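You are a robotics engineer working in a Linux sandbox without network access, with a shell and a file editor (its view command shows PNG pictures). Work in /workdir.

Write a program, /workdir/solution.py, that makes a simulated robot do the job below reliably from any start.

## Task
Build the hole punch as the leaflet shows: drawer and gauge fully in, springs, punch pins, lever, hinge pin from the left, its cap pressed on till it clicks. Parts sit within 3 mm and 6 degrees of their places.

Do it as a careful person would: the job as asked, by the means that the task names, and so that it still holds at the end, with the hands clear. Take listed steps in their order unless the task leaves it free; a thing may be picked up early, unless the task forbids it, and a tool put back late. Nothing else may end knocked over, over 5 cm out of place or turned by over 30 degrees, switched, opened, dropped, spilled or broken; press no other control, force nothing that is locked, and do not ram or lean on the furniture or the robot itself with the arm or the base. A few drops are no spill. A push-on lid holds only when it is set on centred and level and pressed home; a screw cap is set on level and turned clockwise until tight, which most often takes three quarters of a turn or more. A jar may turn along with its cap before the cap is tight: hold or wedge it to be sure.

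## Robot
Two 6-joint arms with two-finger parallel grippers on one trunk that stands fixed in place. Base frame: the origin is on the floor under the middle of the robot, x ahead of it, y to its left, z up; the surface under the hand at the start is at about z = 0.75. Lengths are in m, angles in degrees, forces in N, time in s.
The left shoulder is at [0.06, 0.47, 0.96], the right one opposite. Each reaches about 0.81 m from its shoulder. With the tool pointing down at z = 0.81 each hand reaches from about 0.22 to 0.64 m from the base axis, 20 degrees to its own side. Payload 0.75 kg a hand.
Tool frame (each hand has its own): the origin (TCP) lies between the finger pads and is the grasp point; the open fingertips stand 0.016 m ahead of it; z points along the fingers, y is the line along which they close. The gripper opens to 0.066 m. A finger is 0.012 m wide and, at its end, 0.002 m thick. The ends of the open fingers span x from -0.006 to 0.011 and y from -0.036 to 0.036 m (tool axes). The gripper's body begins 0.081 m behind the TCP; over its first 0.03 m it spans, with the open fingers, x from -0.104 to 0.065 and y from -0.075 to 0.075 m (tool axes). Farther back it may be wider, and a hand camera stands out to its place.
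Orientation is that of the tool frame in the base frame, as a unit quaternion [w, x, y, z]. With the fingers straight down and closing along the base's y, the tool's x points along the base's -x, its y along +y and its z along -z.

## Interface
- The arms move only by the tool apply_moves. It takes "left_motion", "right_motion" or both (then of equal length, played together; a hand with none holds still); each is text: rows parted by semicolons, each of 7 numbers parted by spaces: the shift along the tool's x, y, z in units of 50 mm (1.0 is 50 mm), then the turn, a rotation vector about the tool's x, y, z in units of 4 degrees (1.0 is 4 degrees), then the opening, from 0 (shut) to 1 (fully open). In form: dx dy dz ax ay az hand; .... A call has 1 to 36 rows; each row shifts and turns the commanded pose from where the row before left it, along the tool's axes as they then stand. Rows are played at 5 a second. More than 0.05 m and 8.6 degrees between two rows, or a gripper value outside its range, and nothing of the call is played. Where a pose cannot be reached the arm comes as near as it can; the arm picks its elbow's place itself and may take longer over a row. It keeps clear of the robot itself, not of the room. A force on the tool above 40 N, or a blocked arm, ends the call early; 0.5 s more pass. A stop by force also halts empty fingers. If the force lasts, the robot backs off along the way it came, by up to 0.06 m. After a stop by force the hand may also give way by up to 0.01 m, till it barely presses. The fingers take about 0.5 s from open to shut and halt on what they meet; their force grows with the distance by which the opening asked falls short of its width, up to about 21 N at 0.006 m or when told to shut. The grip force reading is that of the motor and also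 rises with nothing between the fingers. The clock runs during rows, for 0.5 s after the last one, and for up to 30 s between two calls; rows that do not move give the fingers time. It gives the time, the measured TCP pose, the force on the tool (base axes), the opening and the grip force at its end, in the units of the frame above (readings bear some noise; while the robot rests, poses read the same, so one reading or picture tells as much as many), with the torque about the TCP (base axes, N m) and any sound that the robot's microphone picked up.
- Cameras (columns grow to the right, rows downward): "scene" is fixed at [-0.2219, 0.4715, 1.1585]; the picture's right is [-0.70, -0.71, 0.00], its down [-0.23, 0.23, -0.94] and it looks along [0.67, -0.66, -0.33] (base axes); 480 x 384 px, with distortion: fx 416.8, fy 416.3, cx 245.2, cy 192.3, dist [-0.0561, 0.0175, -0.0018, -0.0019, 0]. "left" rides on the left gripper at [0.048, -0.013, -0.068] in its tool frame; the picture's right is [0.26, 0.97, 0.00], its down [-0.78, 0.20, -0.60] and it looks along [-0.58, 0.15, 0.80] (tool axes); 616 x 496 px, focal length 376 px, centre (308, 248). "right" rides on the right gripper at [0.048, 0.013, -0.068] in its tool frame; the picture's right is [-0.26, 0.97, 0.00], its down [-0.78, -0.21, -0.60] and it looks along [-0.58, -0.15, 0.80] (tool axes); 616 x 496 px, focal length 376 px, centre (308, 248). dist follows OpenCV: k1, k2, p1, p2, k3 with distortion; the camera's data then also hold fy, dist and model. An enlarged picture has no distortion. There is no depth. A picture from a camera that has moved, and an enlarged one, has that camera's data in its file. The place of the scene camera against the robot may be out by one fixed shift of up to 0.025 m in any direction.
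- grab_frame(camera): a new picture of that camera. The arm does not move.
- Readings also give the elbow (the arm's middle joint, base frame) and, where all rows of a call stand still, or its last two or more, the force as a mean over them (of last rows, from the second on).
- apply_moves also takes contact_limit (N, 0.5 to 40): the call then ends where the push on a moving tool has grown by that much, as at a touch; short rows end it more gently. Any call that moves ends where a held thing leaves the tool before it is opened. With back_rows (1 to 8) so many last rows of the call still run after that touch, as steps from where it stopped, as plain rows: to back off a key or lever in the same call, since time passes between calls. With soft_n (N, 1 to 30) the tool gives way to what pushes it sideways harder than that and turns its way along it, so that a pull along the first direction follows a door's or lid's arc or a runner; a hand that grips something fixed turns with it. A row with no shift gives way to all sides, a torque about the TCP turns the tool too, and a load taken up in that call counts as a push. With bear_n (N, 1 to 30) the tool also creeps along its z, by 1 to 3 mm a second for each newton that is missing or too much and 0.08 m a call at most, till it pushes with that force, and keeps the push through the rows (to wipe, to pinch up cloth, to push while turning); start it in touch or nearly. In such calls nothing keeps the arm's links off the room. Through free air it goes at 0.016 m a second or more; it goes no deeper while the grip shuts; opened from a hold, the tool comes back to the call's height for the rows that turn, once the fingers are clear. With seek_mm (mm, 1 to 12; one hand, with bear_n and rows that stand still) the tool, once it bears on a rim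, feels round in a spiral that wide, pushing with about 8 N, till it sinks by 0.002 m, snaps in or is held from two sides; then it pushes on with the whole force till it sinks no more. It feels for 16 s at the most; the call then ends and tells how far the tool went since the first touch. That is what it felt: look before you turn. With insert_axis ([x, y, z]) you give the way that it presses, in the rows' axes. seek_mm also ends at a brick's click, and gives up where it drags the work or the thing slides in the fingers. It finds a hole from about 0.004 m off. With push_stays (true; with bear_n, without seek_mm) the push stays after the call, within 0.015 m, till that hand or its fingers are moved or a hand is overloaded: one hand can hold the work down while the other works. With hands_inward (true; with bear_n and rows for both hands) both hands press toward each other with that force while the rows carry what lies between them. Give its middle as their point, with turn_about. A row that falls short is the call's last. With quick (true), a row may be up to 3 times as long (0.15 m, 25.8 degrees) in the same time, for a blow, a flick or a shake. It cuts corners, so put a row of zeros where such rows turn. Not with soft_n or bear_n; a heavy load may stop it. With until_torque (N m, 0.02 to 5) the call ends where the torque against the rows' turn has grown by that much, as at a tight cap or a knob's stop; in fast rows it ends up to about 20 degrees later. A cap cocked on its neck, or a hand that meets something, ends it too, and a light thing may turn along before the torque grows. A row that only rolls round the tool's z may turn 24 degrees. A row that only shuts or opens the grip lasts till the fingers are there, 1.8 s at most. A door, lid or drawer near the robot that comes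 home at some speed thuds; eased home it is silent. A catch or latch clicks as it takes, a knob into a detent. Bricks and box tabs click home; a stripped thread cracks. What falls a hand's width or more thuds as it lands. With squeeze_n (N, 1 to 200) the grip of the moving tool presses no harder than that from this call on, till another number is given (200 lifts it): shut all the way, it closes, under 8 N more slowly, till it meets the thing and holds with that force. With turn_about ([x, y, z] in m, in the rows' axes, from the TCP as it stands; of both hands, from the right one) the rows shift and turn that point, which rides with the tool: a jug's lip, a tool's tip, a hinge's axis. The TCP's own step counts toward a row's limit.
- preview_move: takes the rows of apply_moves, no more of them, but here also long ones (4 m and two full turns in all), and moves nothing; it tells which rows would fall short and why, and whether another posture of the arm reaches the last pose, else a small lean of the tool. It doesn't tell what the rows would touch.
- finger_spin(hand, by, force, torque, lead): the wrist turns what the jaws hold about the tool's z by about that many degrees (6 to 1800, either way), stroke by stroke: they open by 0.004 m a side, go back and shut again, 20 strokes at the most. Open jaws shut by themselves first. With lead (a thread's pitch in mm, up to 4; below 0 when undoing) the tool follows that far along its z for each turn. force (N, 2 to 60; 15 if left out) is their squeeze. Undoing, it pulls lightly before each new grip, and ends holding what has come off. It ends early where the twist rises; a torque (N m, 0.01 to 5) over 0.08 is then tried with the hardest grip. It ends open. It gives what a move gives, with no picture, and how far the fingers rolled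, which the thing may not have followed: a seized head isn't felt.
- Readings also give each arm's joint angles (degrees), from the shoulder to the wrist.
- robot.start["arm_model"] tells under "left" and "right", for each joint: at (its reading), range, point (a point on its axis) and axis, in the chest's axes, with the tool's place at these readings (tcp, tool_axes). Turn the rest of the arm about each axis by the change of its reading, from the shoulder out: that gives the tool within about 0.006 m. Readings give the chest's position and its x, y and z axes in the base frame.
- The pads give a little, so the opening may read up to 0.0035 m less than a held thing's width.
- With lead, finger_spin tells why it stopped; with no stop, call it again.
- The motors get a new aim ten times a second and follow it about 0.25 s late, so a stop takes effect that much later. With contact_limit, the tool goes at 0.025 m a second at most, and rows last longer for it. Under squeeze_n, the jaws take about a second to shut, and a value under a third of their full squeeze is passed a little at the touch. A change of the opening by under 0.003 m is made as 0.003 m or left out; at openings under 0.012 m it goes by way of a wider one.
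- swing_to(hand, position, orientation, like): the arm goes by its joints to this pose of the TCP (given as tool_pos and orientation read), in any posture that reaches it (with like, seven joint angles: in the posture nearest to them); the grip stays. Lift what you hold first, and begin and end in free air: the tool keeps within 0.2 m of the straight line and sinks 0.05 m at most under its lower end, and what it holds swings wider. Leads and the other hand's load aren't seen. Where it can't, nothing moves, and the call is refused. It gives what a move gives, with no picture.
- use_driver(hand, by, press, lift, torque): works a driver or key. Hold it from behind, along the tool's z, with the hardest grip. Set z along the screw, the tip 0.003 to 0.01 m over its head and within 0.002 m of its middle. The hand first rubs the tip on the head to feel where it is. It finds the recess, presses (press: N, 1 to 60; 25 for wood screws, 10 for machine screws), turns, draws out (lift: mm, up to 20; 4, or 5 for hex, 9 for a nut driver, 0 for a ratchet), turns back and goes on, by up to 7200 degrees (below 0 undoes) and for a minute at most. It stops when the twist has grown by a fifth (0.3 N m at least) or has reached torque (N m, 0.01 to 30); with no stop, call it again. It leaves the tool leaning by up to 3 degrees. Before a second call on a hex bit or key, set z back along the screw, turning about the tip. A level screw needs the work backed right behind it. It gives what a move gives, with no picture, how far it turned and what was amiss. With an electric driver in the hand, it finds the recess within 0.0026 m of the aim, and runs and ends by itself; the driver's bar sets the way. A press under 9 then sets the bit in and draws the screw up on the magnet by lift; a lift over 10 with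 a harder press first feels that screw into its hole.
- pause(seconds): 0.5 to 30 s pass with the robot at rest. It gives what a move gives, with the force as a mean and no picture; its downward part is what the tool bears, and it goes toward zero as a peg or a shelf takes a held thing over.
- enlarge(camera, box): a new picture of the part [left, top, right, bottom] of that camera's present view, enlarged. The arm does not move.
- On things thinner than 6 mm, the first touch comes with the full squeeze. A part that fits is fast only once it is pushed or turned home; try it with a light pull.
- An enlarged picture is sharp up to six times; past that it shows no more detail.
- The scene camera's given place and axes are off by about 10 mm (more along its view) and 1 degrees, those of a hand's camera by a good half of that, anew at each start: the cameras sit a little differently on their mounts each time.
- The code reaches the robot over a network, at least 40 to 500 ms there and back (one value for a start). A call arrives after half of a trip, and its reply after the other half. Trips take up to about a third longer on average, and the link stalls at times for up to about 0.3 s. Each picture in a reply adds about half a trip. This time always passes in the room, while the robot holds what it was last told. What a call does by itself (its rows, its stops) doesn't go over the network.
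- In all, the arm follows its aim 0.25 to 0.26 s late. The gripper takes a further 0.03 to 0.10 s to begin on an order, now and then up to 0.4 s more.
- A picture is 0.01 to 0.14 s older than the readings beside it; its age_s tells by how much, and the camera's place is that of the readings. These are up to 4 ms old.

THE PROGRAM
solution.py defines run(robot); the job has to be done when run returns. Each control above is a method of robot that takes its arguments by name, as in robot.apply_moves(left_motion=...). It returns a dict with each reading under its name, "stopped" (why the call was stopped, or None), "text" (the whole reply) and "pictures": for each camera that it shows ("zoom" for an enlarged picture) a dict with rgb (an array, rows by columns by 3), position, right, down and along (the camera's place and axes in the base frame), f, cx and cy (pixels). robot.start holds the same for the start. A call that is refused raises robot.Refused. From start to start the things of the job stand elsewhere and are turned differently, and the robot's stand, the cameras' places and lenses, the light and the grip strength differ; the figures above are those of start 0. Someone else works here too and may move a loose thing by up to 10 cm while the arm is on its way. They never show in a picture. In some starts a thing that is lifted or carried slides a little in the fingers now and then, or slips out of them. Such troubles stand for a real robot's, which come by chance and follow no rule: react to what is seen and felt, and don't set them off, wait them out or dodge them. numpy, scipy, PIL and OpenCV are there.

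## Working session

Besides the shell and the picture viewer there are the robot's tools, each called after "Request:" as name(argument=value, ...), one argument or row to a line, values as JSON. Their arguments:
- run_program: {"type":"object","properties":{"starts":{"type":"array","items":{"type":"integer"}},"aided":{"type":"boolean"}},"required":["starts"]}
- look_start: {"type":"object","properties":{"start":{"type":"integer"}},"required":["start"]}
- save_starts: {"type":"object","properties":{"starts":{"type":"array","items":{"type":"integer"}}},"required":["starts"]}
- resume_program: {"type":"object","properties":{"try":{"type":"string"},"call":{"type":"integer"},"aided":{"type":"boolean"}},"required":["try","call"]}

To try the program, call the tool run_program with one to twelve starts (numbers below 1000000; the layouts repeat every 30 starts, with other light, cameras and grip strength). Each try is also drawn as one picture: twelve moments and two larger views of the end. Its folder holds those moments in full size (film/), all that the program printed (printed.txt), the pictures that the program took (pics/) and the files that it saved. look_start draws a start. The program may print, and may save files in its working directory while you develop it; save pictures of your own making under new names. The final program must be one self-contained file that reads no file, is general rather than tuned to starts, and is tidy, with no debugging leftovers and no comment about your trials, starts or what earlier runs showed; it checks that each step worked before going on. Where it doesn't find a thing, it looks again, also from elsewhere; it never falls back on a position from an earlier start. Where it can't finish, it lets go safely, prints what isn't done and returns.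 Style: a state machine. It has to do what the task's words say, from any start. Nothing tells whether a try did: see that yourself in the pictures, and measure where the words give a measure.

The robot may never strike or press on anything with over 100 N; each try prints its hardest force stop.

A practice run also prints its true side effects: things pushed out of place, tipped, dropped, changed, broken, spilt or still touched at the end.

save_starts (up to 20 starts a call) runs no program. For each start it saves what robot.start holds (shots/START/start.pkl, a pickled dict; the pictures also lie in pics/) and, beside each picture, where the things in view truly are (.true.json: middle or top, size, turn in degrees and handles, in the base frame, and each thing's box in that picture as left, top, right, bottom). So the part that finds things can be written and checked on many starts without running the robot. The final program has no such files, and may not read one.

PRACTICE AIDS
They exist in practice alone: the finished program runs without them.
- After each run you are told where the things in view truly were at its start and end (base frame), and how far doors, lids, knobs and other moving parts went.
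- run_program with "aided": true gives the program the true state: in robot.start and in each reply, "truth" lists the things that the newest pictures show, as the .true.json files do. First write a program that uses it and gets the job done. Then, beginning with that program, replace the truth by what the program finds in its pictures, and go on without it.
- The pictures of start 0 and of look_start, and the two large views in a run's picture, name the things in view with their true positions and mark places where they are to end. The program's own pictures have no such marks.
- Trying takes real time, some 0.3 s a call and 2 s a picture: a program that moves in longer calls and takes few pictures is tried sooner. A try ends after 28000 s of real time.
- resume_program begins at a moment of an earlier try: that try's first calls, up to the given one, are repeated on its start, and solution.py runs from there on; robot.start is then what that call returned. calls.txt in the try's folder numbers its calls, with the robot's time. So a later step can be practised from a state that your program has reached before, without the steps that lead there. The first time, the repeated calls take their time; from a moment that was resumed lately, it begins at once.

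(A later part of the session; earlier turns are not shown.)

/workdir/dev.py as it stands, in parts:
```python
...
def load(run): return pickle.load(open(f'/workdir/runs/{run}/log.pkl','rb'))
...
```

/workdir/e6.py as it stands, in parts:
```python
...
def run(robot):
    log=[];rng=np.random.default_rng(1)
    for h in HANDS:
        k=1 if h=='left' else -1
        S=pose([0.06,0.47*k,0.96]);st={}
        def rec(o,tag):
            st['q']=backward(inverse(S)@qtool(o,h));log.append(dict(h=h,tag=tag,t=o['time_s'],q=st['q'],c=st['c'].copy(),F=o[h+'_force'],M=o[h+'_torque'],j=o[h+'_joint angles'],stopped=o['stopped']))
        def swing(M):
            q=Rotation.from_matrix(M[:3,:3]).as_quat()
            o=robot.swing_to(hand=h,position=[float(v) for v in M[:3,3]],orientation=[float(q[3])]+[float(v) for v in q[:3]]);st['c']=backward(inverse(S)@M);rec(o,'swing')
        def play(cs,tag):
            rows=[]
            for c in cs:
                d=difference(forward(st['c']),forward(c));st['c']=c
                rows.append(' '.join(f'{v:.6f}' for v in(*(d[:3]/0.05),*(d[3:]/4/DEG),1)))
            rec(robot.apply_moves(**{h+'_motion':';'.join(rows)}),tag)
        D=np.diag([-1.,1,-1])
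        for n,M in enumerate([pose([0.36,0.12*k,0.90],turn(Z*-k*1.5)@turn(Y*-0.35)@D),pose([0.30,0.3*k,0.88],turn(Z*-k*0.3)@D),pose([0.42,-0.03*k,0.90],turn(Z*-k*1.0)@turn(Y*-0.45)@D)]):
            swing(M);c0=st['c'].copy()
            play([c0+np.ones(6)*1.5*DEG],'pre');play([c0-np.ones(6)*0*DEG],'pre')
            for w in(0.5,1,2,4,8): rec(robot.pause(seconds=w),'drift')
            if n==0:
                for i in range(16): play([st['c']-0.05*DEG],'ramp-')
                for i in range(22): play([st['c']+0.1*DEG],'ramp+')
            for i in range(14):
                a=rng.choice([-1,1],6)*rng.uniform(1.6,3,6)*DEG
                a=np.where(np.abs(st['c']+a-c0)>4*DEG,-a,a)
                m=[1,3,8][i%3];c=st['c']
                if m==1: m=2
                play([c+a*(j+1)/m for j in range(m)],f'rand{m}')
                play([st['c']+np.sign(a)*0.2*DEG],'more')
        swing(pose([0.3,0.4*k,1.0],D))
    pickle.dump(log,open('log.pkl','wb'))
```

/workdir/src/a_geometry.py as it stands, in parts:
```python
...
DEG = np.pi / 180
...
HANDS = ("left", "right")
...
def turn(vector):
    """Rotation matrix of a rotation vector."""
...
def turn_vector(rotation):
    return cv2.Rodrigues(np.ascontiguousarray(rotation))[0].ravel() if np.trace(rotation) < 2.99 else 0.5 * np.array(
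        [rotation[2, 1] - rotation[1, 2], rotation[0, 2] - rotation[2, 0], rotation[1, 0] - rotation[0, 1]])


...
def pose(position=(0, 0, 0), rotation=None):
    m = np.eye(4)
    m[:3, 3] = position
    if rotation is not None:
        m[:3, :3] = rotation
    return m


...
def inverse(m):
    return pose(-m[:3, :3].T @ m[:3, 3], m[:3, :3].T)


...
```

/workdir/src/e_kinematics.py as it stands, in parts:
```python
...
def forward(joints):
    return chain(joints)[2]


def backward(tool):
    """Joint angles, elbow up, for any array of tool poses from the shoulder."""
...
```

```bash
cd /workdir; cat runs/010_start0/printed.txt | tr -d ',[]' | cut -c1-170
```

```text
swing 2.2 0.3566 0.1193 0.896 0.12 0.672 0.721 -0.119 44.0 17.3 101.5 17.9 48.3 -52.4 -0.2 -2.1 3.4 0.13 0.09 0.0
time_s: 2.2
left_tool_pos: 0.3566 0.1193 0.896
left_orientation: 0.12 0.672 0.721 -0.119
left_force: -0.2 -2.1 3.4
left_torque: 0.13 0.09 0.0
left_finger_gap: 0.066
left_finger_force: 0.1
left_joint angles: 44.0 17.3 0.0 101.5 17.9 48.3 -52.4
left_elbow: 0.1651 0.369 1.2289
right_tool_pos: 0.3013 -0.1853 1.0924
right_orientation: -0.007 -0.003 1.0 -0.009
right_force: -0.8 -2.3 -1.8
right_torque: 0.09 -0.03 0.03
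right_finger_gap: 0.066
right_finger_force: 0.0
right_joint angles: 49.7 4.0 0.0 79.0 0.0 98.4 49.4
right_elbow: 0.1119 -0.409 1.2548
chest position: 0.0001 -0.0001 0.96
chest axes: 1.0 0.0 0.0 0.0 1.0 0.0 0.0 0.0 1.0
zero 3.2 0.3567 0.1195 0.8957 0.12 0.672 0.721 -0.12 44.0 17.3 101.6 18.0 48.3 -52.5 0.7 -2.1 3.8 0.13 0.1 0.01
zero 4.2 0.3566 0.1197 0.8955 0.12 0.672 0.721 -0.12 44.0 17.3 101.6 18.0 48.3 -52.5 0.9 -1.3 3.6 0.09 0.11 0.02
zero 5.2 0.3565 0.1199 0.8953 0.119 0.672 0.721 -0.119 44.0 17.3 101.6 18.0 48.3 -52.5 1.6 -1.6 3.1 0.12 0.12 0.0
zero 6.1 0.3564 0.1201 0.8951 0.119 0.672 0.721 -0.119 44.0 17.3 101.7 18.0 48.3 -52.5 0.5 -2.1 3.0 0.12 0.1 0.0
zero 7.3 0.3564 0.1202 0.8949 0.119 0.672 0.721 -0.119 44.0 17.3 101.7 18.0 48.2 -52.6 -0.9 -1.1 3.4 0.12 0.1 -0.01
zero 8.3 0.3566 0.1202 0.8948 0.12 0.673 0.72 -0.119 43.9 17.3 101.7 18.0 48.2 -52.7 -0.8 -1.0 2.6 0.11 0.12 0.02
x 9.2 0.3568 0.1203 0.8946 0.12 0.673 0.72 -0.119 43.9 17.3 101.7 18.0 48.2 -52.7 -0.7 -0.8 2.5 0.11 0.08 0.03
x 10.2 0.357 0.1205 0.8945 0.12 0.674 0.72 -0.119 43.9 17.3 101.7 18.1 48.2 -52.9 -0.8 -1.2 2.6 0.13 0.12 0.0
x 11.2 0.3571 0.1208 0.8941 0.12 0.674 0.72 -0.119 43.8 17.3 101.8 18.1 48.1 -53.0 2.1 -2.4 3.5 0.08 0.11 0.03
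x 12.2 0.3561 0.1219 0.8928 0.118 0.673 0.72 -0.119 43.8 17.3 102.1 18.1 48.1 -53.1 3.0 -4.6 2.2 0.11 0.12 0.04
x 13.2 0.356 0.1221 0.8926 0.118 0.673 0.72 -0.119 43.8 17.3 102.1 18.1 48.1 -53.1 3.3 -4.0 1.8 0.12 0.08 0.0
x 14.2 0.3562 0.1224 0.8924 0.118 0.673 0.72 -0.119 43.7 17.3 102.1 18.1 48.1 -53.2 1.4 -2.4 1.8 0.1 0.06 0.04
x 15.1 0.3562 0.1226 0.8925 0.117 0.673 0.72 -0.119 43.7 17.4 102.1 18.1 48.1 -53.2 1.8 -2.1 2.2 0.1 0.11 0.01
x 16.1 0.3562 0.1235 0.891 0.118 0.673 0.72 -0.119 43.7 17.4 102.4 18.2 47.8 -53.4 2.8 -4.8 3.4 0.14 0.11 0.03
x 17.1 0.3561 0.1236 0.8909 0.117 0.673 0.72 -0.119 43.6 17.4 102.4 18.2 47.8 -53.4 2.9 -4.0 2.1 0.14 0.13 0.03
x 18.1 0.3559 0.1242 0.8902 0.117 0.673 0.721 -0.119 43.6 17.4 102.6 18.2 47.8 -53.4 4.3 -4.5 1.0 0.08 0.07 0.06
x 19.1 0.3559 0.1244 0.8901 0.116 0.673 0.721 -0.119 43.6 17.4 102.6 18.2 47.8 -53.4 3.4 -4.0 1.4 0.13 0.06 0.04
x 20.1 0.3554 0.1256 0.8889 0.116 0.673 0.721 -0.119 43.5 17.3 102.8 18.3 47.7 -53.6 4.6 -4.9 1.4 0.1 0.06 0.01
x 21.0 0.3554 0.1257 0.8888 0.115 0.673 0.721 -0.119 43.5 17.3 102.9 18.3 47.7 -53.6 3.5 -4.7 0.1 0.12 0.1 0.01
x 22.0 0.3557 0.1262 0.8886 0.115 0.673 0.721 -0.119 43.4 17.3 102.9 18.3 47.7 -53.7 4.6 -5.3 -0.2 0.05 -0.02 0.04
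az 23.0 0.356 0.1266 0.8884 0.115 0.674 0.72 -0.12 43.3 17.3 102.9 18.4 47.6 -53.8 4.2 -4.8 1.4 0.13 0.11 0.02
az 24.0 0.3559 0.1267 0.8883 0.116 0.673 0.721 -0.119 43.3 17.3 103.0 18.4 47.6 -53.8 4.2 -5.6 0.8 0.16 0.11 0.03
az 24.9 0.356 0.1269 0.8883 0.116 0.675 0.719 -0.119 43.3 17.3 103.0 18.4 47.5 -54.1 3.8 -5.4 1.0 0.16 0.12 0.04
az 25.9 0.3563 0.1274 0.8882 0.116 0.675 0.719 -0.118 43.2 17.3 103.1 18.5 47.5 -54.3 4.3 -5.9 1.2 0.12 0.09 0.01
az 27.0 0.3562 0.1274 0.8882 0.116 0.675 0.719 -0.119 43.2 17.3 103.1 18.5 47.5 -54.3 3.9 -4.4 -0.4 -0.03 0.0 0.02
az 28.0 0.3562 0.1276 0.8882 0.116 0.676 0.718 -0.119 43.2 17.3 103.1 18.5 47.5 -54.5 3.9 -3.7 -0.6 0.08 0.08 0.05
az 28.9 0.3561 0.1277 0.8881 0.116 0.677 0.717 -0.119 43.2 17.3 103.1 18.5 47.5 -54.5 1.1 -2.4 -0.5 0.04 0.02 0.02
az 29.9 0.3561 0.1278 0.8881 0.116 0.676 0.718 -0.119 43.2 17.3 103.2 18.5 47.5 -54.5 0.5 -2.4 -0.4 0.05 -0.01 0.05
az 30.9 0.3562 0.1279 0.8881 0.116 0.677 0.717 -0.119 43.2 17.3 103.2 18.5 47.5 -54.7 1.9 -1.8 -0.5 0.03 -0.04 0.08
az 31.9 0.3562 0.1279 0.8881 0.116 0.677 0.717 -0.119 43.2 17.3 103.2 18.5 47.5 -54.7 1.6 -2.0 -0.4 0.02 0.02 0.07
az 32.9 0.3563 0.1279 0.8879 0.117 0.678 0.716 -0.118 43.2 17.3 103.2 18.5 47.4 -55.0 4.3 -6.3 0.8 0.16 0.1 0.0
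az 33.8 0.3563 0.1283 0.8877 0.116 0.678 0.716 -0.118 43.2 17.3 103.2 18.5 47.4 -55.0 4.0 -5.5 0.3 0.14 0.14 0.02
az 34.8 0.3563 0.1284 0.8876 0.117 0.679 0.715 -0.118 43.1 17.3 103.3 18.5 47.4 -55.1 4.0 -5.6 0.4 0.09 0.01 0.05
az 35.8 0.3562 0.1285 0.8876 0.117 0.679 0.715 -0.118 43.1 17.3 103.3 18.5 47.4 -55.1 1.8 -2.9 1.1 0.05 0.02 -0.04
az 36.8 0.3562 0.1286 0.8876 0.117 0.679 0.715 -0.118 43.1 17.2 103.3 18.5 47.4 -55.1 1.5 -2.4 -0.5 -0.03 0.06 0.05
az 37.8 0.3562 0.1286 0.8876 0.117 0.679 0.715 -0.118 43.1 17.2 103.3 18.5 47.4 -55.2 1.9 -2.3 -0.8 0.04 0.04 0.09
az 38.8 0.356 0.1287 0.8876 0.117 0.683 0.711 -0.118 43.1 17.2 103.3 18.6 47.5 -55.8 0.2 -0.8 -0.8 -0.03 -0.08 0.09
az 39.7 0.356 0.1287 0.8876 0.117 0.683 0.711 -0.118 43.1 17.2 103.3 18.6 47.5 -55.8 0.5 -1.0 -0.3 0.0 -0.13 0.06
az 40.7 0.356 0.1288 0.8876 0.117 0.683 0.711 -0.118 43.1 17.2 103.3 18.6 47.5 -55.8 -0.2 -1.3 -0.5 -0.01 -0.13 0.05
az 41.6 0.356 0.1288 0.8876 0.117 0.683 0.711 -0.118 43.1 17.2 103.3 18.6 47.5 -55.8 -0.1 -1.2 -0.7 -0.01 -0.06 0.09
az 42.6 0.356 0.1288 0.8876 0.117 0.683 0.711 -0.118 43.1 17.2 103.3 18.6 47.5 -55.8 0.7 -0.8 -0.3 0.0 -0.07 0.11
az 43.6 0.3564 0.1298 0.8872 0.116 0.685 0.71 -0.115 43.1 17.2 103.3 18.1 47.5 -55.8 -1.6 1.7 -0.6 -0.12 -0.04 0.14
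az 44.6 0.3564 0.1297 0.8872 0.116 0.685 0.71 -0.115 43.1 17.2 103.3 18.1 47.5 -55.8 -1.4 0.4 -0.7 0.02 -0.04 0.03
az 45.5 0.3564 0.1297 0.8873 0.116 0.685 0.71 -0.115 43.1 17.2 103.3 18.2 47.5 -55.8 2.7 -3.3 -0.3 0.06 0.05 0.0
ay 46.5 0.3564 0.1297 0.8873 0.116 0.685 0.71 -0.115 43.1 17.2 103.3 18.2 47.5 -55.8 2.7 -2.5 0.9 0.12 0.06 0.0
ay 47.5 0.3564 0.1297 0.8873 0.116 0.685 0.71 -0.115 43.1 17.2 103.3 18.2 47.5 -55.8 0.0 -0.1 -0.3 0.07 -0.03 -0.02
ay 48.5 0.3564 0.1297 0.8873 0.116 0.685 0.71 -0.115 43.1 17.2 103.3 18.2 47.5 -55.8 0.4 1.3 -1.0 0.08 -0.06 0.02
ay 49.5 0.3564 0.1297 0.8874 0.116 0.685 0.71 -0.115 43.1 17.2 103.3 18.2 47.5 -55.8 -0.7 -0.2 -0.8 0.01 -0.05 0.02
ay 50.7 0.3564 0.1303 0.8872 0.115 0.685 0.71 -0.114 43.1 17.2 103.3 17.9 47.7 -55.7 -2.1 2.2 -1.4 -0.11 -0.09 0.03
ay 51.7 0.3568 0.1317 0.8871 0.111 0.686 0.711 -0.111 43.1 17.2 103.2 17.3 48.1 -55.2 -4.2 5.4 -1.8 -0.1 -0.09 -0.05
ay 52.7 0.3569 0.1315 0.8873 0.112 0.686 0.711 -0.111 43.1 17.2 103.2 17.3 48.1 -55.2 -4.5 5.1 -1.1 -0.07 -0.08 -0.04
ay 53.7 0.357 0.1314 0.8874 0.112 0.686 0.711 -0.111 43.1 17.2 103.2 17.3 48.1 -55.2 -5.0 4.9 -1.4 -0.09 -0.08 0.0
ay 54.6 0.3571 0.1312 0.8875 0.112 0.686 0.711 -0.111 43.1 17.2 103.1 17.3 48.1 -55.2 -3.9 4.2 -1.7 -0.09 -0.08 -0.02
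ay 55.6 0.357 0.1313 0.8877 0.112 0.686 0.711 -0.111 43.1 17.2 103.1 17.3 48.1 -55.2 -4.5 5.0 -1.1 -0.09 -0.08 -0.04
ay 56.6 0.357 0.1312 0.8878 0.112 0.686 0.711 -0.111 43.1 17.2 103.1 17.3 48.1 -55.2 -1.0 1.3 -0.5 -0.01 -0.04 -0.03
ay 57.6 0.357 0.1311 0.8878 0.113 0.685 0.711 -0.111 43.1 17.2 103.1 17.3 48.1 -55.2 -0.4 1.7 -0.5 -0.06 0.01 0.0
ay 58.6 0.3571 0.1335 0.8871 0.108 0.686 0.712 -0.106 43.2 17.2 103.0 16.4 48.5 -54.4 -4.0 4.1 -0.7 0.01 -0.08 0.07
ay 59.6 0.3571 0.1332 0.8873 0.108 0.685 0.712 -0.107 43.2 17.2 103.0 16.5 48.5 -54.4 -3.9 4.2 -0.6 0.04 -0.01 0.09
ay 60.6 0.3571 0.1331 0.8874 0.108 0.685 0.712 -0.107 43.2 17.2 103.0 16.5 48.5 -54.5 -3.3 3.7 -0.5 0.05 0.0 0.09
ay 61.5 0.357 0.1328 0.8875 0.108 0.685 0.712 -0.107 43.2 17.2 102.9 16.5 48.5 -54.5 -2.8 3.6 -0.5 0.01 -0.01 0.05
ay 62.5 0.3571 0.1327 0.8876 0.109 0.685 0.712 -0.106 43.2 17.2 102.9 16.5 48.5 -54.5 -3.5 2.8 0.1 0.06 -0.02 0.04
ay 63.5 0.3568 0.1329 0.8886 0.106 0.687 0.711 -0.106 43.2 17.2 102.7 16.4 49.0 -54.5 -5.7 6.8 -1.1 -0.06 -0.04 0.0
ay 64.5 0.3569 0.1325 0.8891 0.106 0.687 0.711 -0.107 43.2 17.3 102.5 16.3 49.3 -54.5 -6.4 6.7 -0.5 -0.11 -0.06 -0.01
ay 65.5 0.3564 0.1317 0.8888 0.106 0.688 0.71 -0.103 43.6 17.3 102.5 15.7 49.1 -53.8 -4.7 6.8 0.3 0.06 0.11 -0.08
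ay 66.5 0.3565 0.1316 0.8888 0.107 0.688 0.71 -0.102 43.6 17.3 102.5 15.6 49.1 -53.7 -3.0 5.0 -0.5 -0.02 0.02 -0.04
ay 67.4 0.3563 0.1317 0.889 0.106 0.688 0.71 -0.102 43.6 17.3 102.4 15.6 49.3 -53.7 -5.3 6.5 -0.5 -0.07 -0.09 -0.01
ay 68.4 0.3562 0.1317 0.8896 0.104 0.689 0.71 -0.102 43.6 17.3 102.2 15.5 49.6 -53.6 -6.1 7.4 0.2 -0.09 -0.12 -0.06
ay 69.4 0.3563 0.1316 0.8897 0.104 0.689 0.71 -0.102 43.6 17.3 102.1 15.5 49.6 -53.6 -6.2 7.5 -0.3 -0.09 -0.07 -0.07
ax 70.4 0.3564 0.1314 0.8898 0.104 0.689 0.71 -0.103 43.6 17.3 102.1 15.5 49.6 -53.6 -5.4 6.0 -0.6 -0.07 -0.06 -0.04
ax 71.3 0.3565 0.1313 0.8899 0.104 0.689 0.71 -0.103 43.6 17.4 102.1 15.5 49.6 -53.6 -5.6 6.4 0.7 -0.1 -0.06 -0.02
ax 72.3 0.3566 0.1312 0.89 0.104 0.689 0.71 -0.103 43.6 17.4 102.1 15.5 49.6 -53.6 -4.5 5.4 0.2 -0.1 -0.04 -0.03
ax 73.3 0.3564 0.1314 0.8896 0.104 0.689 0.71 -0.102 43.6 17.4 102.0 15.4 49.7 -53.6 -5.0 6.3 1.3 -0.11 -0.06 0.01
ax 74.3 0.3561 0.1316 0.8892 0.102 0.689 0.71 -0.101 43.6 17.5 102.0 15.4 49.8 -53.6 -5.6 7.1 -1.0 -0.09 -0.09 -0.04
ax 75.3 0.355 0.1309 0.8887 0.099 0.688 0.711 -0.105 43.6 17.7 101.8 15.8 50.3 -53.6 -7.5 7.0 0.6 -0.03 -0.1 0.06
ax 76.3 0.3553 0.1305 0.8892 0.099 0.689 0.711 -0.105 43.6 17.7 101.7 15.8 50.3 -53.6 -7.0 6.2 0.0 -0.02 -0.09 0.07
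ax 77.3 0.3556 0.1304 0.8893 0.099 0.689 0.711 -0.105 43.6 17.7 101.6 15.8 50.3 -53.6 -7.1 5.9 0.3 -0.04 -0.1 0.06
ax 78.2 0.3557 0.1302 0.8893 0.099 0.689 0.711 -0.105 43.6 17.7 101.6 15.8 50.3 -53.6 -6.2 5.6 0.9 -0.03 -0.09 0.08
ax 79.2 0.3559 0.1301 0.8894 0.099 0.689 0.711 -0.105 43.6 17.7 101.6 15.8 50.3 -53.6 -6.4 5.5 0.6 -0.04 -0.05 0.06
ax 80.2 0.356 0.1301 0.8895 0.099 0.689 0.711 -0.105 43.6 17.7 101.5 15.8 50.3 -53.7 -3.8 2.4 1.0 0.03 0.05 0.04
ax 81.2 0.3542 0.1297 0.8893 0.097 0.688 0.711 -0.109 43.6 17.8 101.5 16.3 50.7 -53.9 -6.0 5.3 0.3 -0.04 -0.11 0.1
ax 82.2 0.3543 0.1296 0.8894 0.097 0.688 0.711 -0.109 43.6 17.8 101.5 16.3 50.7 -53.9 -7.5 4.7 -0.7 -0.04 -0.1 0.11
ax 83.2 0.3544 0.1296 0.8894 0.097 0.688 0.711 -0.109 43.6 17.8 101.5 16.3 50.7 -53.9 -6.3 4.9 0.3 -0.03 -0.11 0.1
ax 84.1 0.3544 0.1296 0.8894 0.097 0.688 0.711 -0.109 43.6 17.8 101.4 16.3 50.7 -53.9 -6.9 6.0 0.5 -0.03 -0.08 0.07
ax 85.1 0.3537 0.1298 0.8888 0.092 0.691 0.708 -0.109 43.6 18.0 101.2 16.3 51.3 -54.2 -7.6 5.6 -0.5 -0.09 -0.07 0.09
ax 86.1 0.3538 0.1297 0.8889 0.092 0.691 0.708 -0.109 43.6 18.0 101.1 16.3 51.4 -54.2 -7.0 7.0 0.6 -0.04 -0.07 0.15
ax 87.1 0.3532 0.1285 0.8889 0.093 0.693 0.706 -0.112 43.6 18.1 101.1 16.8 51.4 -54.8 -6.4 4.6 1.8 0.05 0.03 0.06
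ax 88.1 0.3532 0.1283 0.889 0.093 0.692 0.707 -0.114 43.6 18.1 101.1 16.9 51.4 -54.8 -7.0 5.0 1.1 0.03 -0.02 0.06
ax 89.0 0.3536 0.1287 0.889 0.093 0.693 0.706 -0.114 43.5 18.1 101.0 16.9 51.4 -54.9 -5.8 4.8 0.9 -0.1 -0.05 0.05
ax 90.0 0.3535 0.1294 0.8887 0.091 0.693 0.706 -0.113 43.5 18.2 100.9 16.7 51.7 -54.8 -7.0 6.6 0.3 -0.09 -0.08 -0.04
ax 91.0 0.3537 0.1293 0.8888 0.091 0.693 0.706 -0.113 43.5 18.2 100.9 16.7 51.7 -54.8 -7.2 6.2 0.1 -0.07 -0.1 -0.07
ax 92.0 0.3539 0.1293 0.8889 0.091 0.693 0.706 -0.113 43.5 18.2 100.9 16.7 51.7 -54.8 -6.8 5.8 1.1 -0.06 -0.05 -0.05
ax 92.9 0.354 0.1288 0.8895 0.088 0.691 0.708 -0.116 43.4 18.4 100.5 17.0 52.3 -54.8 -7.5 5.8 0.4 -0.01 -0.17 0.02
time_s: 92.9
left_tool_pos: 0.354 0.1288 0.8895
left_orientation: 0.088 0.691 0.708 -0.116
left_force: -7.5 5.8 0.4
left_torque: -0.01 -0.17 0.02
left_finger_gap: 0.066
left_finger_force: 0.0
left_joint angles: 43.4 18.4 0.0 100.5 17.0 52.3 -54.8
left_elbow: 0.1701 0.3661 1.226
right_tool_pos: 0.3014 -0.1849 1.0923
right_orientation: -0.007 -0.003 1.0 -0.009
right_force: -0.1 -0.1 -1.1
right_torque: -0.01 0.01 0.02
right_finger_gap: 0.066
right_finger_force: 0.0
right_joint angles: 49.8 4.1 0.0 78.9 0.0 98.5 49.4
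right_elbow: 0.1119 -0.408 1.255
left joints allow a turn about the tool's z of: 120.0 -230.0
chest position: 0.0001 -0.0001 0.96
chest axes: 1.0 0.0 0.0 0.0 1.0 0.0 0.0 0.0 1.0
every row is in reach
```

```bash
cd /workdir; cat > an4.py <<'EOF'
from dev import *
np.set_printoptions(precision=3,suppress=True,linewidth=170)
data=[]
for run in('009_start0','009_start7'):
  L=load(run);sw=[i for i,e in enumerate(L) if e['tag']=='swing']
  for a,b in zip(sw,sw[1:]):
    if b-a>5: data.append([(L[i]['h'],L[i]['c'],np.radians(L[i]['j'])[[0,1,3,4,5,6]]*([-1,1,1,-1,1,-1] if L[i]['h']=='left' else 1),np.sign(L[i]['c']-L[i-1]['c'])) for i in range(a,b) if L[i]['tag'].startswith('rand')])
def test(name,f):
    res=[]
    for g in data:
        D=[]
        for h,c,q,s in g:
            S=pose([0.06,0.47*(1 if h=='left' else -1),0.96]);D.append((backward(inverse(S)@f(S@forward(c)))-q)/DEG)
        D=np.array(D);S=np.array([x[3] for x in g])
        P=np.array([D[S[:,j]>0,j].mean() for j in range(6)]);M=np.array([D[S[:,j]<0,j].mean() for j in range(6)])
        res.append(D-np.where(S>0,P,M))
    print(name,np.vstack(res).std(0));return res
r=lambda v,s:np.round(np.asarray(v)/s)*s
R=Rotation
res=test('exact',lambda M:M)
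print(np.corrcoef(np.vstack(res).T));print('between starts',[np.corrcoef(np.vstack(res[:6])[:,j],np.vstack(res[6:])[:,j])[0,1].round(2) for j in range(6)])
for s in(0.001,0.002): test(f'pos{s}',lambda M:pose(r(M[:3,3],s),M[:3,:3]))
for s in(0.01,0.005,0.001): test(f'quat{s}',lambda M:pose(M[:3,3],R.from_quat(r(R.from_matrix(M[:3,:3]).as_quat(),s)).as_matrix()))
test('mat',lambda M:pose(M[:3,3],R.from_matrix(r(M[:3,:3],0.01)).as_matrix()))
test('rotvec',lambda M:pose(M[:3,3],R.from_rotvec(r(R.from_matrix(M[:3,:3]).as_rotvec(),0.01)).as_matrix()))
for o in('xyz','zyx'):
  for s in(1,0.5): test(f'eul{o}{s}',lambda M:pose(M[:3,3],R.from_euler(o,r(R.from_matrix(M[:3,:3]).as_euler(o,degrees=True),s),degrees=True).as_matrix()))
EOF
python3 an4.py
```

```text
exact [0.129 0.156 0.227 0.142 0.193 0.189]
[[ 1.     0.194  0.036 -0.191  0.057  0.487]
 [ 0.194  1.    -0.556  0.033  0.315 -0.055]
 [ 0.036 -0.556  1.     0.057 -0.68  -0.031]
 [-0.191  0.033  0.057  1.    -0.153 -0.557]
 [ 0.057  0.315 -0.68  -0.153  1.     0.103]
 [ 0.487 -0.055 -0.031 -0.557  0.103  1.   ]]
between starts [np.float64(0.2), np.float64(0.12), np.float64(0.1), np.float64(-0.09), np.float64(0.07), np.float64(-0.11)]
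pos0.001 [0.133 0.16  0.239 0.143 0.198 0.195]
pos0.002 [0.163 0.194 0.278 0.142 0.218 0.214]
quat0.01 [0.187 0.233 0.432 0.446 0.515 0.507]
quat0.005 [0.165 0.187 0.281 0.284 0.3   0.348]
quat0.001 [0.13  0.159 0.236 0.149 0.207 0.188]
mat [0.151 0.174 0.257 0.232 0.251 0.283]
rotvec [0.148 0.159 0.278 0.199 0.29  0.275]
eulxyz1 [0.183 0.229 0.359 0.419 0.453 0.563]
eulxyz0.5 [0.154 0.164 0.263 0.246 0.27  0.282]
eulzyx1 [0.197 0.226 0.394 0.411 0.485 0.501]
eulzyx0.5 [0.151 0.168 0.25  0.264 0.251 0.323]
```

```bash
cd /workdir; cat >> an4.py <<'EOF'
print()
for g,d in zip(data,res):
    E=np.array([np.r_[(forward(c+x*DEG)[:3,3]-forward(c)[:3,3])*1000,turn_vector(forward(c+x*DEG)[:3,:3]@forward(c)[:3,:3].T)/DEG] for (h,c,q,s),x in zip(g,d)])
    print(E.std(0),'lag1',np.mean([np.corrcoef(E[1:,j],E[:-1,j])[0,1] for j in range(6)]).round(2),'by rows',[np.sqrt((E[k::3,:3]**2).mean()).round(2) for k in range(3)])
L=load('009_start0')
E=[]
for i,e in enumerate(L):
    if e['tag']=='more':
        E.append(np.r_[((forward(e['q'])[:3,3]-forward(L[i-1]['q'])[:3,3])-(forward(e['c'])[:3,3]-forward(L[i-1]['c'])[:3,3]))*1000,((e['q']-L[i-1]['q'])-(e['c']-L[i-1]['c']))/DEG])
print(np.std(E,0));print(np.array(E)[:12])
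EOF
python3 an4.py | tail -27
```

```text
eulzyx0.5 [0.151 0.168 0.25  0.264 0.251 0.323]

[0.671 0.95  0.778 0.075 0.135 0.137] lag1 -0.15 by rows [np.float64(0.83), np.float64(0.78), np.float64(0.81)]
[0.692 0.452 0.546 0.135 0.162 0.109] lag1 0.15 by rows [np.float64(0.64), np.float64(0.58), np.float64(0.46)]
[1.408 1.411 1.673 0.196 0.157 0.182] lag1 -0.26 by rows [np.float64(1.29), np.float64(1.73), np.float64(1.44)]
[0.728 0.582 0.859 0.107 0.124 0.177] lag1 0.21 by rows [np.float64(0.8), np.float64(0.79), np.float64(0.53)]
[0.659 0.702 0.475 0.141 0.118 0.051] lag1 -0.03 by rows [np.float64(0.7), np.float64(0.61), np.float64(0.53)]
[2.542 1.052 3.131 0.264 0.25  0.276] lag1 -0.27 by rows [np.float64(3.7), np.float64(1.32), np.float64(1.01)]
[0.743 0.744 0.437 0.102 0.166 0.115] lag1 0.01 by rows [np.float64(0.45), np.float64(0.86), np.float64(0.58)]
[0.914 0.592 0.418 0.128 0.11  0.099] lag1 0.17 by rows [np.float64(0.74), np.float64(0.56), np.float64(0.71)]
[0.756 0.896 1.527 0.148 0.148 0.099] lag1 -0.06 by rows [np.float64(1.02), np.float64(1.17), np.float64(1.15)]
[0.807 0.726 0.958 0.149 0.119 0.131] lag1 -0.18 by rows [np.float64(1.0), np.float64(0.68), np.float64(0.79)]
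[0.648 0.884 0.574 0.118 0.102 0.108] lag1 0.07 by rows [np.float64(0.8), np.float64(0.69), np.float64(0.62)]
[1.052 0.778 0.474 0.103 0.106 0.138] lag1 -0.04 by rows [np.float64(1.0), np.float64(0.62), np.float64(0.72)]
[0.947 0.855 0.883 0.141 0.126 0.225 0.248 0.294 0.246]
[[ 0.039 -0.444 -0.33  -0.05   0.037  0.025 -0.014 -0.179  0.118]
 [ 0.299 -0.188  0.553  0.116 -0.084  0.059 -0.349 -0.066  0.314]
 [ 0.867 -0.249  0.208  0.131 -0.1    0.206 -0.389 -0.441  0.297]
 [-0.098  0.825 -0.532 -0.02  -0.117  0.282  0.198 -0.282  0.019]
 [ 0.545  0.492 -0.111  0.041 -0.095  0.178  0.104 -0.298 -0.241]
 [ 1.04  -0.513  0.501 -0.052 -0.116  0.083  0.183 -0.457 -0.209]
 [ 1.032 -0.132  0.986  0.229 -0.119  0.073 -0.558 -0.162  0.442]
 [ 0.54  -0.224  0.228 -0.181  0.04  -0.186  0.69   0.026 -0.747]
 [-1.091 -0.157 -0.032 -0.164 -0.148  0.238  0.1   -0.211 -0.166]
 [-0.336 -0.555 -0.643 -0.041  0.127 -0.047 -0.119  0.013  0.184]
 [-0.426 -0.749 -0.53  -0.106  0.036  0.08  -0.078 -0.226 -0.114]
 [ 0.439  0.162 -0.18  -0.057  0.003  0.006  0.335 -0.121  0.264]]
```

```bash
cd /workdir; cat > e7.py <<'EOF'
import pickle
def run(robot):
    D=np.diag([-1.,1,-1]);M=pose([0.36,0.12,0.90],turn(Z*-1.5)@turn(Y*-0.35)@D)
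    q=Rotation.from_matrix(M[:3,:3]).as_quat();log=[]
    def show(o,tag):
        o=robot.pause(seconds=1)
        log.append((tag,{k:v for k,v in o.items() if k!='pictures'}))
    sw=lambda:robot.swing_to(hand='left',position=[float(v) for v in M[:3,3]],orientation=[float(q[3])]+[float(v) for v in q[:3]])
    sw();robot.pause(seconds=30);robot.pause(seconds=30)
    for tag,r,n in[('zero','0 0 0 0 0 0 1',5),('tiny','0.00001 0 0 0 0 0 1',12),('small','0.001 0 0 0 0 0 1',12),('pm','0.006 0 0 0 0 0 1;-0.006 0 0 0 0 0 1',12),('pm2','0.04 0 0 0 0 0 1;-0.04 0 0 0 0 0 1',12),('pm2z','0.04 0 0 0 0 0 1;-0.04 0 0 0 0 0 1;0 0 0 0 0 0 1;0 0 0 0 0 0 1',8)]:
        for i in range(n): o=robot.apply_moves(left_motion=r);show(o,tag)
    for i in range(8): show(sw(),'swing')
    for i in range(8): show(robot.apply_moves(left_motion='0.04 0 0 0 0 0 1;-0.04 0 0 0 0 0 1',contact_limit=30),'cl')
    pickle.dump(log,open('log.pkl','wb'))
EOF
cat src/a_geometry.py src/e_kinematics.py e7.py > solution.py
cat > an5.py <<'EOF'
from dev import *
L=load(sys.argv[1]);p0=np.array(L[0][1]['left_tool_pos'])
for tag in dict.fromkeys(t for t,_ in L):
    O=[o for t,o in L if t==tag];print(tag)
    for k in range(3): print('  F',' '.join(f"{o['left_mean force'][k]:5.1f}" for o in O),' | p',' '.join(f"{(o['left_tool_pos'][k]-p0[k])*1000:4.1f}" for o in O))
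EOF
```

```text
(no output)
```

Request:
run_program(
  starts=[0],
)

```text
start 0: the program ran to its end; ended at 288 s after 157 calls; force stops 0; side effects: none; picture: runs/011_start0/film.png
truly, at the start (base frame, m): chip drawer middle [0.339, -0.333, 0.771], turned 48.0 degrees; paper gauge middle [0.293, 0.213, 0.773], turned -90.0 degrees; return spring middle [0.492, 0.041, 0.771], turned 38.0 degrees; punch pin middle [0.492, -0.103, 0.783], turned -168.0 degrees; return spring middle [0.48, 0.125, 0.771], turned -90.0 degrees; punch pin middle [0.508, -0.177, 0.783], turned -115.0 degrees; punch lever middle [0.429, 0.225, 0.779], turned -90.0 degrees; hinge pin middle [0.434, -0.316, 0.774], turned 0.0 degrees; pin cap middle [0.49, -0.328, 0.774], turned -157.0 degrees; punch base middle [0.375, -0.05, 0.806], turned -90.0 degrees; punch parts board middle [0.395, -0.05, 0.765], turned -90.0 degrees; punch leaflet middle [0.663, -0.062, 0.883], turned -88.0 degrees; index card middle [0.66, 0.32, 0.751], turned -87.0 degrees
truly, at the end (base frame, m): chip drawer middle [0.339, -0.333, 0.771], turned 48.0 degrees; paper gauge middle [0.293, 0.213, 0.773], turned -90.0 degrees; return spring middle [0.492, 0.041, 0.771], turned 38.0 degrees; punch pin middle [0.492, -0.103, 0.783], turned -168.0 degrees; return spring middle [0.48, 0.125, 0.771], turned -90.0 degrees; punch pin middle [0.508, -0.177, 0.783], turned -115.0 degrees; punch lever middle [0.429, 0.225, 0.779], turned -90.0 degrees; hinge pin middle [0.434, -0.316, 0.774], turned 0.0 degrees; pin cap middle [0.49, -0.328, 0.774], turned -157.0 degrees; punch base middle [0.375, -0.05, 0.806], turned -90.0 degrees; punch parts board middle [0.395, -0.05, 0.765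], turned -90.0 degrees; punch leaflet middle [0.663, -0.062, 0.883], turned -88.0 degrees; index card middle [0.66, 0.32, 0.751], turned -87.0 degrees
```

```bash
cd /workdir; python3 an5.py 011_start0
```

```text
zero
  F  -0.5  -0.5  -0.3  -0.5  -0.3  | p  0.0  0.0  0.0  0.0  0.0
  F  -0.1   0.1   0.3   0.1   0.1  | p  0.0  0.1  0.1  0.1  0.1
  F   0.5   0.4   0.1   0.3   0.3  | p  0.0  0.0 -0.1 -0.1 -0.1
tiny
  F  -0.6  -0.2  -0.2  -0.4  -0.6  -0.4  -0.2  -0.2  -0.0  -0.0  -0.1  -0.1  | p  0.0  0.1  0.1  0.1  0.1  0.1  0.1  0.1  0.1  0.1  0.1  0.1
  F   0.1   0.0  -0.1   0.3   0.2   0.1   0.2   0.0  -0.0   0.1   0.2   0.1  | p  0.1  0.2  0.2  0.2  0.2  0.2  0.2  0.2  0.2  0.3  0.3  0.3
  F   0.2  -0.0   0.2   0.2   0.1  -0.0  -0.0   0.1   0.1   0.4   0.1   0.0  | p -0.2 -0.2 -0.2 -0.3 -0.3 -0.3 -0.3 -0.3 -0.4 -0.4 -0.4 -0.4
small
  F   0.4   0.4   0.1   0.2   0.1   0.0   0.2  -0.1   0.1   0.1  -0.0   0.6  | p  0.3  0.3  0.3  0.2  0.2  0.2  0.2  0.3  0.3  0.3  0.3  0.1
  F  -0.3  -0.3  -0.4  -0.3  -0.1  -0.1  -1.0  -1.0  -0.6  -0.5  -0.5  -1.1  | p  0.2  0.2  0.2  0.3  0.3  0.3  0.4  0.5  0.5  0.6  0.7  0.8
  F   0.5   0.3   0.3   0.5   0.4   0.4   0.5   0.5   0.2   0.2   0.4   0.6  | p -0.6 -0.6 -0.7 -0.7 -0.7 -0.8 -0.8 -0.9 -0.9 -1.0 -1.0 -1.1
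pm
  F   0.4   0.3   0.2   0.0   0.7   0.5   0.7   0.5   0.5   0.3   1.2   1.0  | p  0.1  0.1  0.1  0.1  0.1  0.1  0.1  0.0  0.0  0.0  0.0  0.0
  F  -0.8  -0.9  -0.7  -0.5  -0.8  -0.4  -0.7  -0.7  -0.7  -0.6  -1.4  -1.3  | p  0.9  0.9  1.0  1.1  1.1  1.2  1.2  1.2  1.2  1.2  1.3  1.3
  F   0.7   0.4   0.5   0.4  -0.6  -0.2  -0.5  -0.4  -0.3  -0.2   0.6   0.8  | p -1.2 -1.2 -1.3 -1.3 -1.3 -1.3 -1.3 -1.3 -1.2 -1.2 -1.3 -1.4
pm2
  F   1.4   1.1   0.4   0.7   0.7  -2.1  -1.9  -2.0   1.0   1.1  -1.7  -1.9  | p  0.3  0.3  0.3  0.3  0.2  0.2  0.3  0.3  0.3  0.3  0.4  0.5
  F  -1.2  -1.1  -0.6  -0.9  -0.8   1.6   1.9   1.9  -0.7  -0.7   1.4   1.7  | p  1.3  1.3  1.4  1.4  1.5  1.4  1.4  1.3  1.3  1.3  1.3  1.2
  F   0.7   0.8  -0.4  -0.4  -0.2  -0.6  -0.7  -0.9  -0.8  -0.5   0.6   0.2  | p -1.4 -1.5 -1.5 -1.5 -1.5 -1.4 -1.3 -1.2 -1.1 -1.1 -1.1 -1.1
pm2z
  F   0.2   0.7   0.9   0.4   0.8   0.2   0.3   0.5  | p  0.5  0.5  0.5  0.5  0.5  0.5  0.4  0.4
  F  -0.9  -1.2  -0.7  -0.6  -0.6  -0.4  -0.5  -0.4  | p  1.3  1.4  1.5  1.5  1.5  1.6  1.7  1.7
  F   0.6   0.5   0.7  -0.6   0.3  -0.7  -0.7  -0.5  | p -1.1 -1.2 -1.3 -1.4 -1.4 -1.5 -1.4 -1.4
swing
  F  -1.7  -1.3  -1.2  -0.9  -0.7  -0.7  -0.7  -0.6  | p  0.4  0.5  0.5  0.5  0.5  0.5  0.5  0.5
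  F   2.3   1.8   1.8   1.7   1.0   1.1   0.9   0.9  | p  1.6  1.5  1.3  1.2  1.1  1.1  1.0  0.9
  F  -0.9  -0.6  -0.6  -0.6  -0.3  -0.3  -0.3  -0.0  | p -1.3 -1.2 -1.1 -1.0 -0.9 -0.9 -0.8 -0.8
cl
  F   0.7  -2.5  -1.5   0.8  -2.5   1.3   0.6  -2.6  | p  0.5  0.4  0.4  0.3  0.2  0.3  0.3  0.4
  F  -0.0   2.9   2.4  -0.5   2.5  -0.6  -0.5   2.1  | p  0.9  0.9  0.8  0.8  0.8  0.7  0.7  0.6
  F   0.5  -0.9   0.0   0.4  -0.7   0.5   0.5   0.1  | p -0.8 -0.8 -0.7 -0.7 -0.7 -0.7 -0.8 -0.8
```

```bash
cd /workdir; cat > an6.py <<'EOF'
from dev import *
np.set_printoptions(precision=2,suppress=True,linewidth=170)
def jac(q):
    F=forward(q);return np.array([np.r_[forward(q+e*1e-6)[:3,3]-F[:3,3],turn_vector(forward(q+e*1e-6)[:3,:3]@F[:3,:3].T)] for e in np.eye(6)]).T/1e-6
L=load('009_start0');sw=[i for i,e in enumerate(L) if e['tag']=='swing']
for a,b in zip(sw,sw[1:]):
    if b-a<5: continue
    E=L[a:b];T=np.array([jac(e['q']).T@np.r_[e['F'],e['M']] for e in E]);D=np.array([(e['c']-e['q'])/DEG for e in E])
    print('slope',np.array([np.polyfit(D[:,j],T[:,j],1)[0] for j in range(6)]),'corr',np.array([np.corrcoef(D[:,j],T[:,j])[0,1] for j in range(6)]),'max',np.abs(T).max(0))
L=load('011_start0');k=np.array([-1,1,1,-1,1,-1])
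for t,o in L:
    if t in('pm2','cl'):
        q=np.radians(o['left_joint angles'])[[0,1,3,4,5,6]]*k;print(t,jac(q).T@np.r_[o['left_mean force'],o['left_torque']],o['left_torque'],q/DEG)
EOF
python3 an6.py
```

```text
slope [-0.97 -1.89 -3.36 -0.4  -0.42 -0.08] corr [-0.63 -0.82 -0.8  -0.4  -0.1  -0.3 ] max [1.3  2.53 3.51 0.57 2.12 0.17]
slope [-0.77 -1.17 -3.49 -0.34  0.41 -0.17] corr [-0.8  -0.64 -0.93 -0.34  0.08 -0.7 ] max [0.56 1.76 3.1  0.42 1.8  0.15]
slope [-0.72 -0.98 -3.68 -0.05  1.09 -0.21] corr [-0.55 -0.46 -0.81 -0.07  0.19 -0.72] max [1.33 3.99 4.34 0.41 2.99 0.16]
slope [-1.1  -2.34 -3.16 -0.01 -0.81 -0.21] corr [-0.59 -0.87 -0.72 -0.01 -0.3  -0.71] max [1.09 2.82 3.41 0.4  1.99 0.2 ]
slope [-0.55 -2.14 -2.76 -0.47 -0.43 -0.24] corr [-0.63 -0.86 -0.88 -0.5  -0.14 -0.71] max [0.7  2.01 2.77 0.43 1.76 0.19]
slope [-1.01 -1.89 -3.2  -0.44 -0.72 -0.28] corr [-0.68 -0.67 -0.6  -0.61 -0.17 -0.73] max [1.29 8.45 5.52 0.54 2.95 0.22]
pm2 [ 0.06 -0.33 -0.72 -0.04 -0.26  0.01] [0.09, 0.08, -0.04] [-43.6  17.6 102.2 -18.1  48.   53.1]
pm2 [ 0.03 -0.34 -0.65 -0.05 -0.21 -0.01] [0.11, 0.07, -0.01] [-43.5  17.6 102.2 -18.2  47.9  53.1]
pm2 [ 0.    0.04 -0.21 -0.05 -0.2  -0.02] [-0.05, -0.05, 0.04] [-43.5  17.6 102.2 -18.2  47.9  53.2]
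pm2 [ 0.02  0.05 -0.32 -0.05 -0.25 -0.02] [-0.03, -0.03, 0.03] [-43.5  17.6 102.2 -18.2  47.9  53.2]
pm2 [ 0.02 -0.05 -0.37 -0.03 -0.26  0.02] [-0.06, -0.05, 0.0] [-43.5  17.6 102.3 -18.2  47.9  53.2]
pm2 [-0.27  0.34  0.94  0.04  0.42  0.04] [-0.09, -0.09, -0.01] [-43.5  17.6 102.2 -18.2  48.   53.2]
pm2 [-0.08  0.38  1.    0.06  0.43 -0.02] [-0.08, -0.07, 0.04] [-43.5  17.6 102.2 -18.2  48.   53.2]
pm2 [-0.14  0.51  1.14  0.1   0.5   0.03] [-0.07, -0.05, -0.02] [-43.5  17.6 102.2 -18.2  48.   53.2]
pm2 [ 0.14  0.24 -0.19  0.06 -0.24  0.01] [0.01, -0.04, 0.0] [-43.5  17.6 102.2 -18.2  48.   53.2]
pm2 [ 0.21  0.11 -0.31 -0.01 -0.27 -0.04] [-0.02, 0.0, 0.04] [-43.5  17.6 102.2 -18.2  48.   53.2]
pm2 [-0.2  -0.06  0.61  0.02  0.45  0.03] [0.01, 0.03, -0.04] [-43.5  17.6 102.2 -18.2  48.   53.2]
pm2 [-0.18  0.12  0.84  0.05  0.52  0.01] [0.02, 0.02, -0.02] [-43.5  17.6 102.1 -18.2  48.   53.2]
cl [ 0.18 -0.23 -0.29  0.11 -0.09  0.06] [0.07, 0.0, -0.06] [-43.6  17.6 102.1 -18.1  48.   53.2]
cl [-0.06  0.58  1.45  0.2   0.66  0.08] [-0.08, -0.07, -0.06] [-43.6  17.6 102.1 -18.1  48.1  53.1]
cl [0.11 0.2  0.93 0.17 0.54 0.06] [-0.01, 0.04, -0.08] [-43.6  17.6 102.1 -18.1  48.1  53.1]
cl [ 0.09 -0.13 -0.31  0.04 -0.07  0.03] [0.11, 0.07, -0.05] [-43.6  17.6 102.1 -18.1  48.1  53.1]
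cl [-0.07  0.47  1.3   0.12  0.59  0.01] [-0.08, -0.08, 0.02] [-43.6  17.6 102.  -18.1  48.1  53.1]
cl [ 0.17 -0.24 -0.53  0.07 -0.19  0.08] [0.06, 0.06, -0.11] [-43.6  17.6 102.1 -18.1  48.1  53.1]
cl [-0.01 -0.2  -0.34  0.03 -0.1   0.04] [0.08, 0.01, -0.05] [-43.6  17.6 102.1 -18.1  48.   53.1]
cl [-0.27  0.15  1.06  0.03  0.61  0.  ] [-0.02, -0.03, 0.01] [-43.6  17.6 102.1 -18.1  48.   53.1]
```

```bash
cd /workdir; python3 - <<'EOF'
s=open('e6.py').read()
a=s.index("            play([c0+np.ones(6)*1.5*DEG],'pre')");b=s.index("        swing(pose([0.3,0.4*k,1.0],D))")
s=s[:a]+"""            for z in(0,1,3):
              for i in range(14):
                a=rng.choice([-1,1],6)*rng.uniform(1.8,3,6)*DEG
                a=np.where(np.abs(st['c']+a-c0)>4*DEG,-a,a)
                c=st['c']
                play([c+a*(j+1)/3 for j in range(3)]+[c+a]*z,f'rand{z}')
                play([st['c']+np.sign(a)*0.2*DEG]*(1+z),f'more{z}')
"""+s[b:]
s=s.replace(",pose([0.42,-0.03*k,0.90],turn(Z*-k*1.0)@turn(Y*-0.45)@D)","").replace("for h in HANDS:","for h in HANDS[:1]:")
open('e8.py','w').write(s)
EOF
cat src/a_geometry.py src/e_kinematics.py e8.py > solution.py
cat > an7.py <<'EOF'
from dev import *
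np.set_printoptions(precision=2,suppress=True,linewidth=170)
L=load(sys.argv[1]);sw=[i for i,e in enumerate(L) if e['tag']=='swing'];k=np.array([-1,1,1,-1,1,-1])
for e in L: e['jq']=np.radians(e['j'])[[0,1,3,4,5,6]]*(k if e['h']=='left' else 1)
for a,b in zip(sw,sw[1:]):
    for tag in dict.fromkeys(e['tag'] for e in L[a+1:b]):
        I=[i for i in range(a,b) if L[i]['tag']==tag]
        D=np.array([(L[i]['c']-L[i]['jq'])/DEG for i in I]);S=np.array([np.sign(L[i]['c']-L[i-1]['c']) for i in I])
        P=np.array([D[S[:,j]>0,j].mean() for j in range(6)]);M=np.array([D[S[:,j]<0,j].mean() for j in range(6)]);r=D-np.where(S>0,P,M)
        E=np.array([(forward(L[i]['c']+x*DEG)[:3,3]-forward(L[i]['c'])[:3,3])*1000 for i,x in zip(I,r)])
        print(tag,'mid',(P+M)/2,'band',(P-M)/2,'sd',r.std(0),E.std(0))
EOF
```

```text
(no output)
```

Request:
run_program(
  starts=[0],
)

```text
start 0: the program ran to its end; ended at 250 s after 171 calls; force stops 0; side effects: none; picture: runs/012_start0/film.png
truly, at the start (base frame, m): chip drawer middle [0.339, -0.333, 0.771], turned 48.0 degrees; paper gauge middle [0.293, 0.213, 0.773], turned -90.0 degrees; return spring middle [0.492, 0.041, 0.771], turned 38.0 degrees; punch pin middle [0.492, -0.103, 0.783], turned -168.0 degrees; return spring middle [0.48, 0.125, 0.771], turned -90.0 degrees; punch pin middle [0.508, -0.177, 0.783], turned -115.0 degrees; punch lever middle [0.429, 0.225, 0.779], turned -90.0 degrees; hinge pin middle [0.434, -0.316, 0.774], turned 0.0 degrees; pin cap middle [0.49, -0.328, 0.774], turned -157.0 degrees; punch base middle [0.375, -0.05, 0.806], turned -90.0 degrees; punch parts board middle [0.395, -0.05, 0.765], turned -90.0 degrees; punch leaflet middle [0.663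, -0.062, 0.883], turned -88.0 degrees; index card middle [0.66, 0.32, 0.751], turned -87.0 degrees
truly, at the end (base frame, m): chip drawer middle [0.339, -0.333, 0.771], turned 48.0 degrees; paper gauge middle [0.293, 0.213, 0.773], turned -90.0 degrees; return spring middle [0.492, 0.041, 0.771], turned 38.0 degrees; punch pin middle [0.492, -0.103, 0.783], turned -168.0 degrees; return spring middle [0.48, 0.125, 0.771], turned -90.0 degrees; punch pin middle [0.508, -0.177, 0.783], turned -115.0 degrees; punch lever middle [0.429, 0.225, 0.779], turned -90.0 degrees; hinge pin middle [0.434, -0.316, 0.774], turned 0.0 degrees; pin cap middle [0.49, -0.328, 0.774], turned -157.0 degrees; punch base middle [0.375, -0.05, 0.806], turned -90.0 degrees; punch parts board middle [0.395, -0.05, 0.765], turned -90.0 degrees; index card middle [0.66, 0.32, 0.751], turned -87.0 degrees
```

```bash
cd /workdir; python3 an7.py 012_start0
```

```text
rand0 mid [-0.01 -1.04 -0.54 -0.09 -0.06 -0.05] band [0.3  0.68 0.55 0.1  0.21 0.23] sd [0.08 0.09 0.19 0.13 0.24 0.23] [0.5  0.7  0.84]
more0 mid [ 0.03 -1.01 -0.51 -0.16 -0.09 -0.01] band [0.35 0.71 0.45 0.12 0.14 0.26] sd [0.11 0.13 0.14 0.15 0.13 0.19] [0.73 0.67 1.01]
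rand1 mid [ 0.07 -1.06 -0.41 -0.3  -0.18  0.24] band [0.39 0.63 0.46 0.12 0.14 0.18] sd [0.1  0.12 0.17 0.16 0.14 0.28] [0.61 0.69 0.84]
more1 mid [ 0.03 -1.07 -0.41 -0.22 -0.19  0.16] band [0.35 0.62 0.43 0.11 0.11 0.13] sd [0.12 0.08 0.15 0.2  0.19 0.16] [0.7  0.51 0.73]
rand3 mid [ 0.02 -1.04 -0.49 -0.07 -0.13 -0.02] band [0.3  0.66 0.44 0.06 0.11 0.25] sd [0.1  0.09 0.16 0.19 0.15 0.23] [0.44 0.79 0.67]
more3 mid [ 0.07 -1.02 -0.48 -0.18 -0.08  0.04] band [0.28 0.65 0.42 0.13 0.08 0.27] sd [0.12 0.12 0.2  0.2  0.18 0.26] [0.6  0.77 0.72]
rand0 mid [-0.01 -0.72 -0.49 -0.    0.1  -0.  ] band [0.34 0.54 0.42 0.21 0.2  0.22] sd [0.17 0.17 0.16 0.14 0.15 0.28] [0.58 0.92 0.82]
more0 mid [-0.05 -0.75 -0.44 -0.04  0.09 -0.03] band [0.3  0.46 0.37 0.14 0.17 0.19] sd [0.11 0.16 0.16 0.09 0.16 0.24] [0.62 0.85 0.7 ]
rand1 mid [-0.06 -0.67 -0.47  0.06 -0.04 -0.05] band [0.26 0.42 0.35 0.14 0.1  0.14] sd [0.19 0.13 0.13 0.13 0.17 0.24] [0.9  0.67 0.59]
more1 mid [-0.03 -0.71 -0.45  0.01 -0.05 -0.04] band [0.3  0.42 0.35 0.19 0.07 0.21] sd [0.17 0.11 0.13 0.15 0.16 0.2 ] [0.79 0.67 0.38]
rand3 mid [ 0.02 -0.69 -0.36  0.14 -0.   -0.11] band [0.27 0.43 0.42 0.08 0.16 0.22] sd [0.14 0.16 0.1  0.12 0.13 0.21] [0.58 0.53 0.62]
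more3 mid [ 0.05 -0.74 -0.35  0.05 -0.07  0.01] band [0.3  0.41 0.41 0.05 0.17 0.14] sd [0.08 0.1  0.09 0.14 0.12 0.22] [0.48 0.37 0.51]
```

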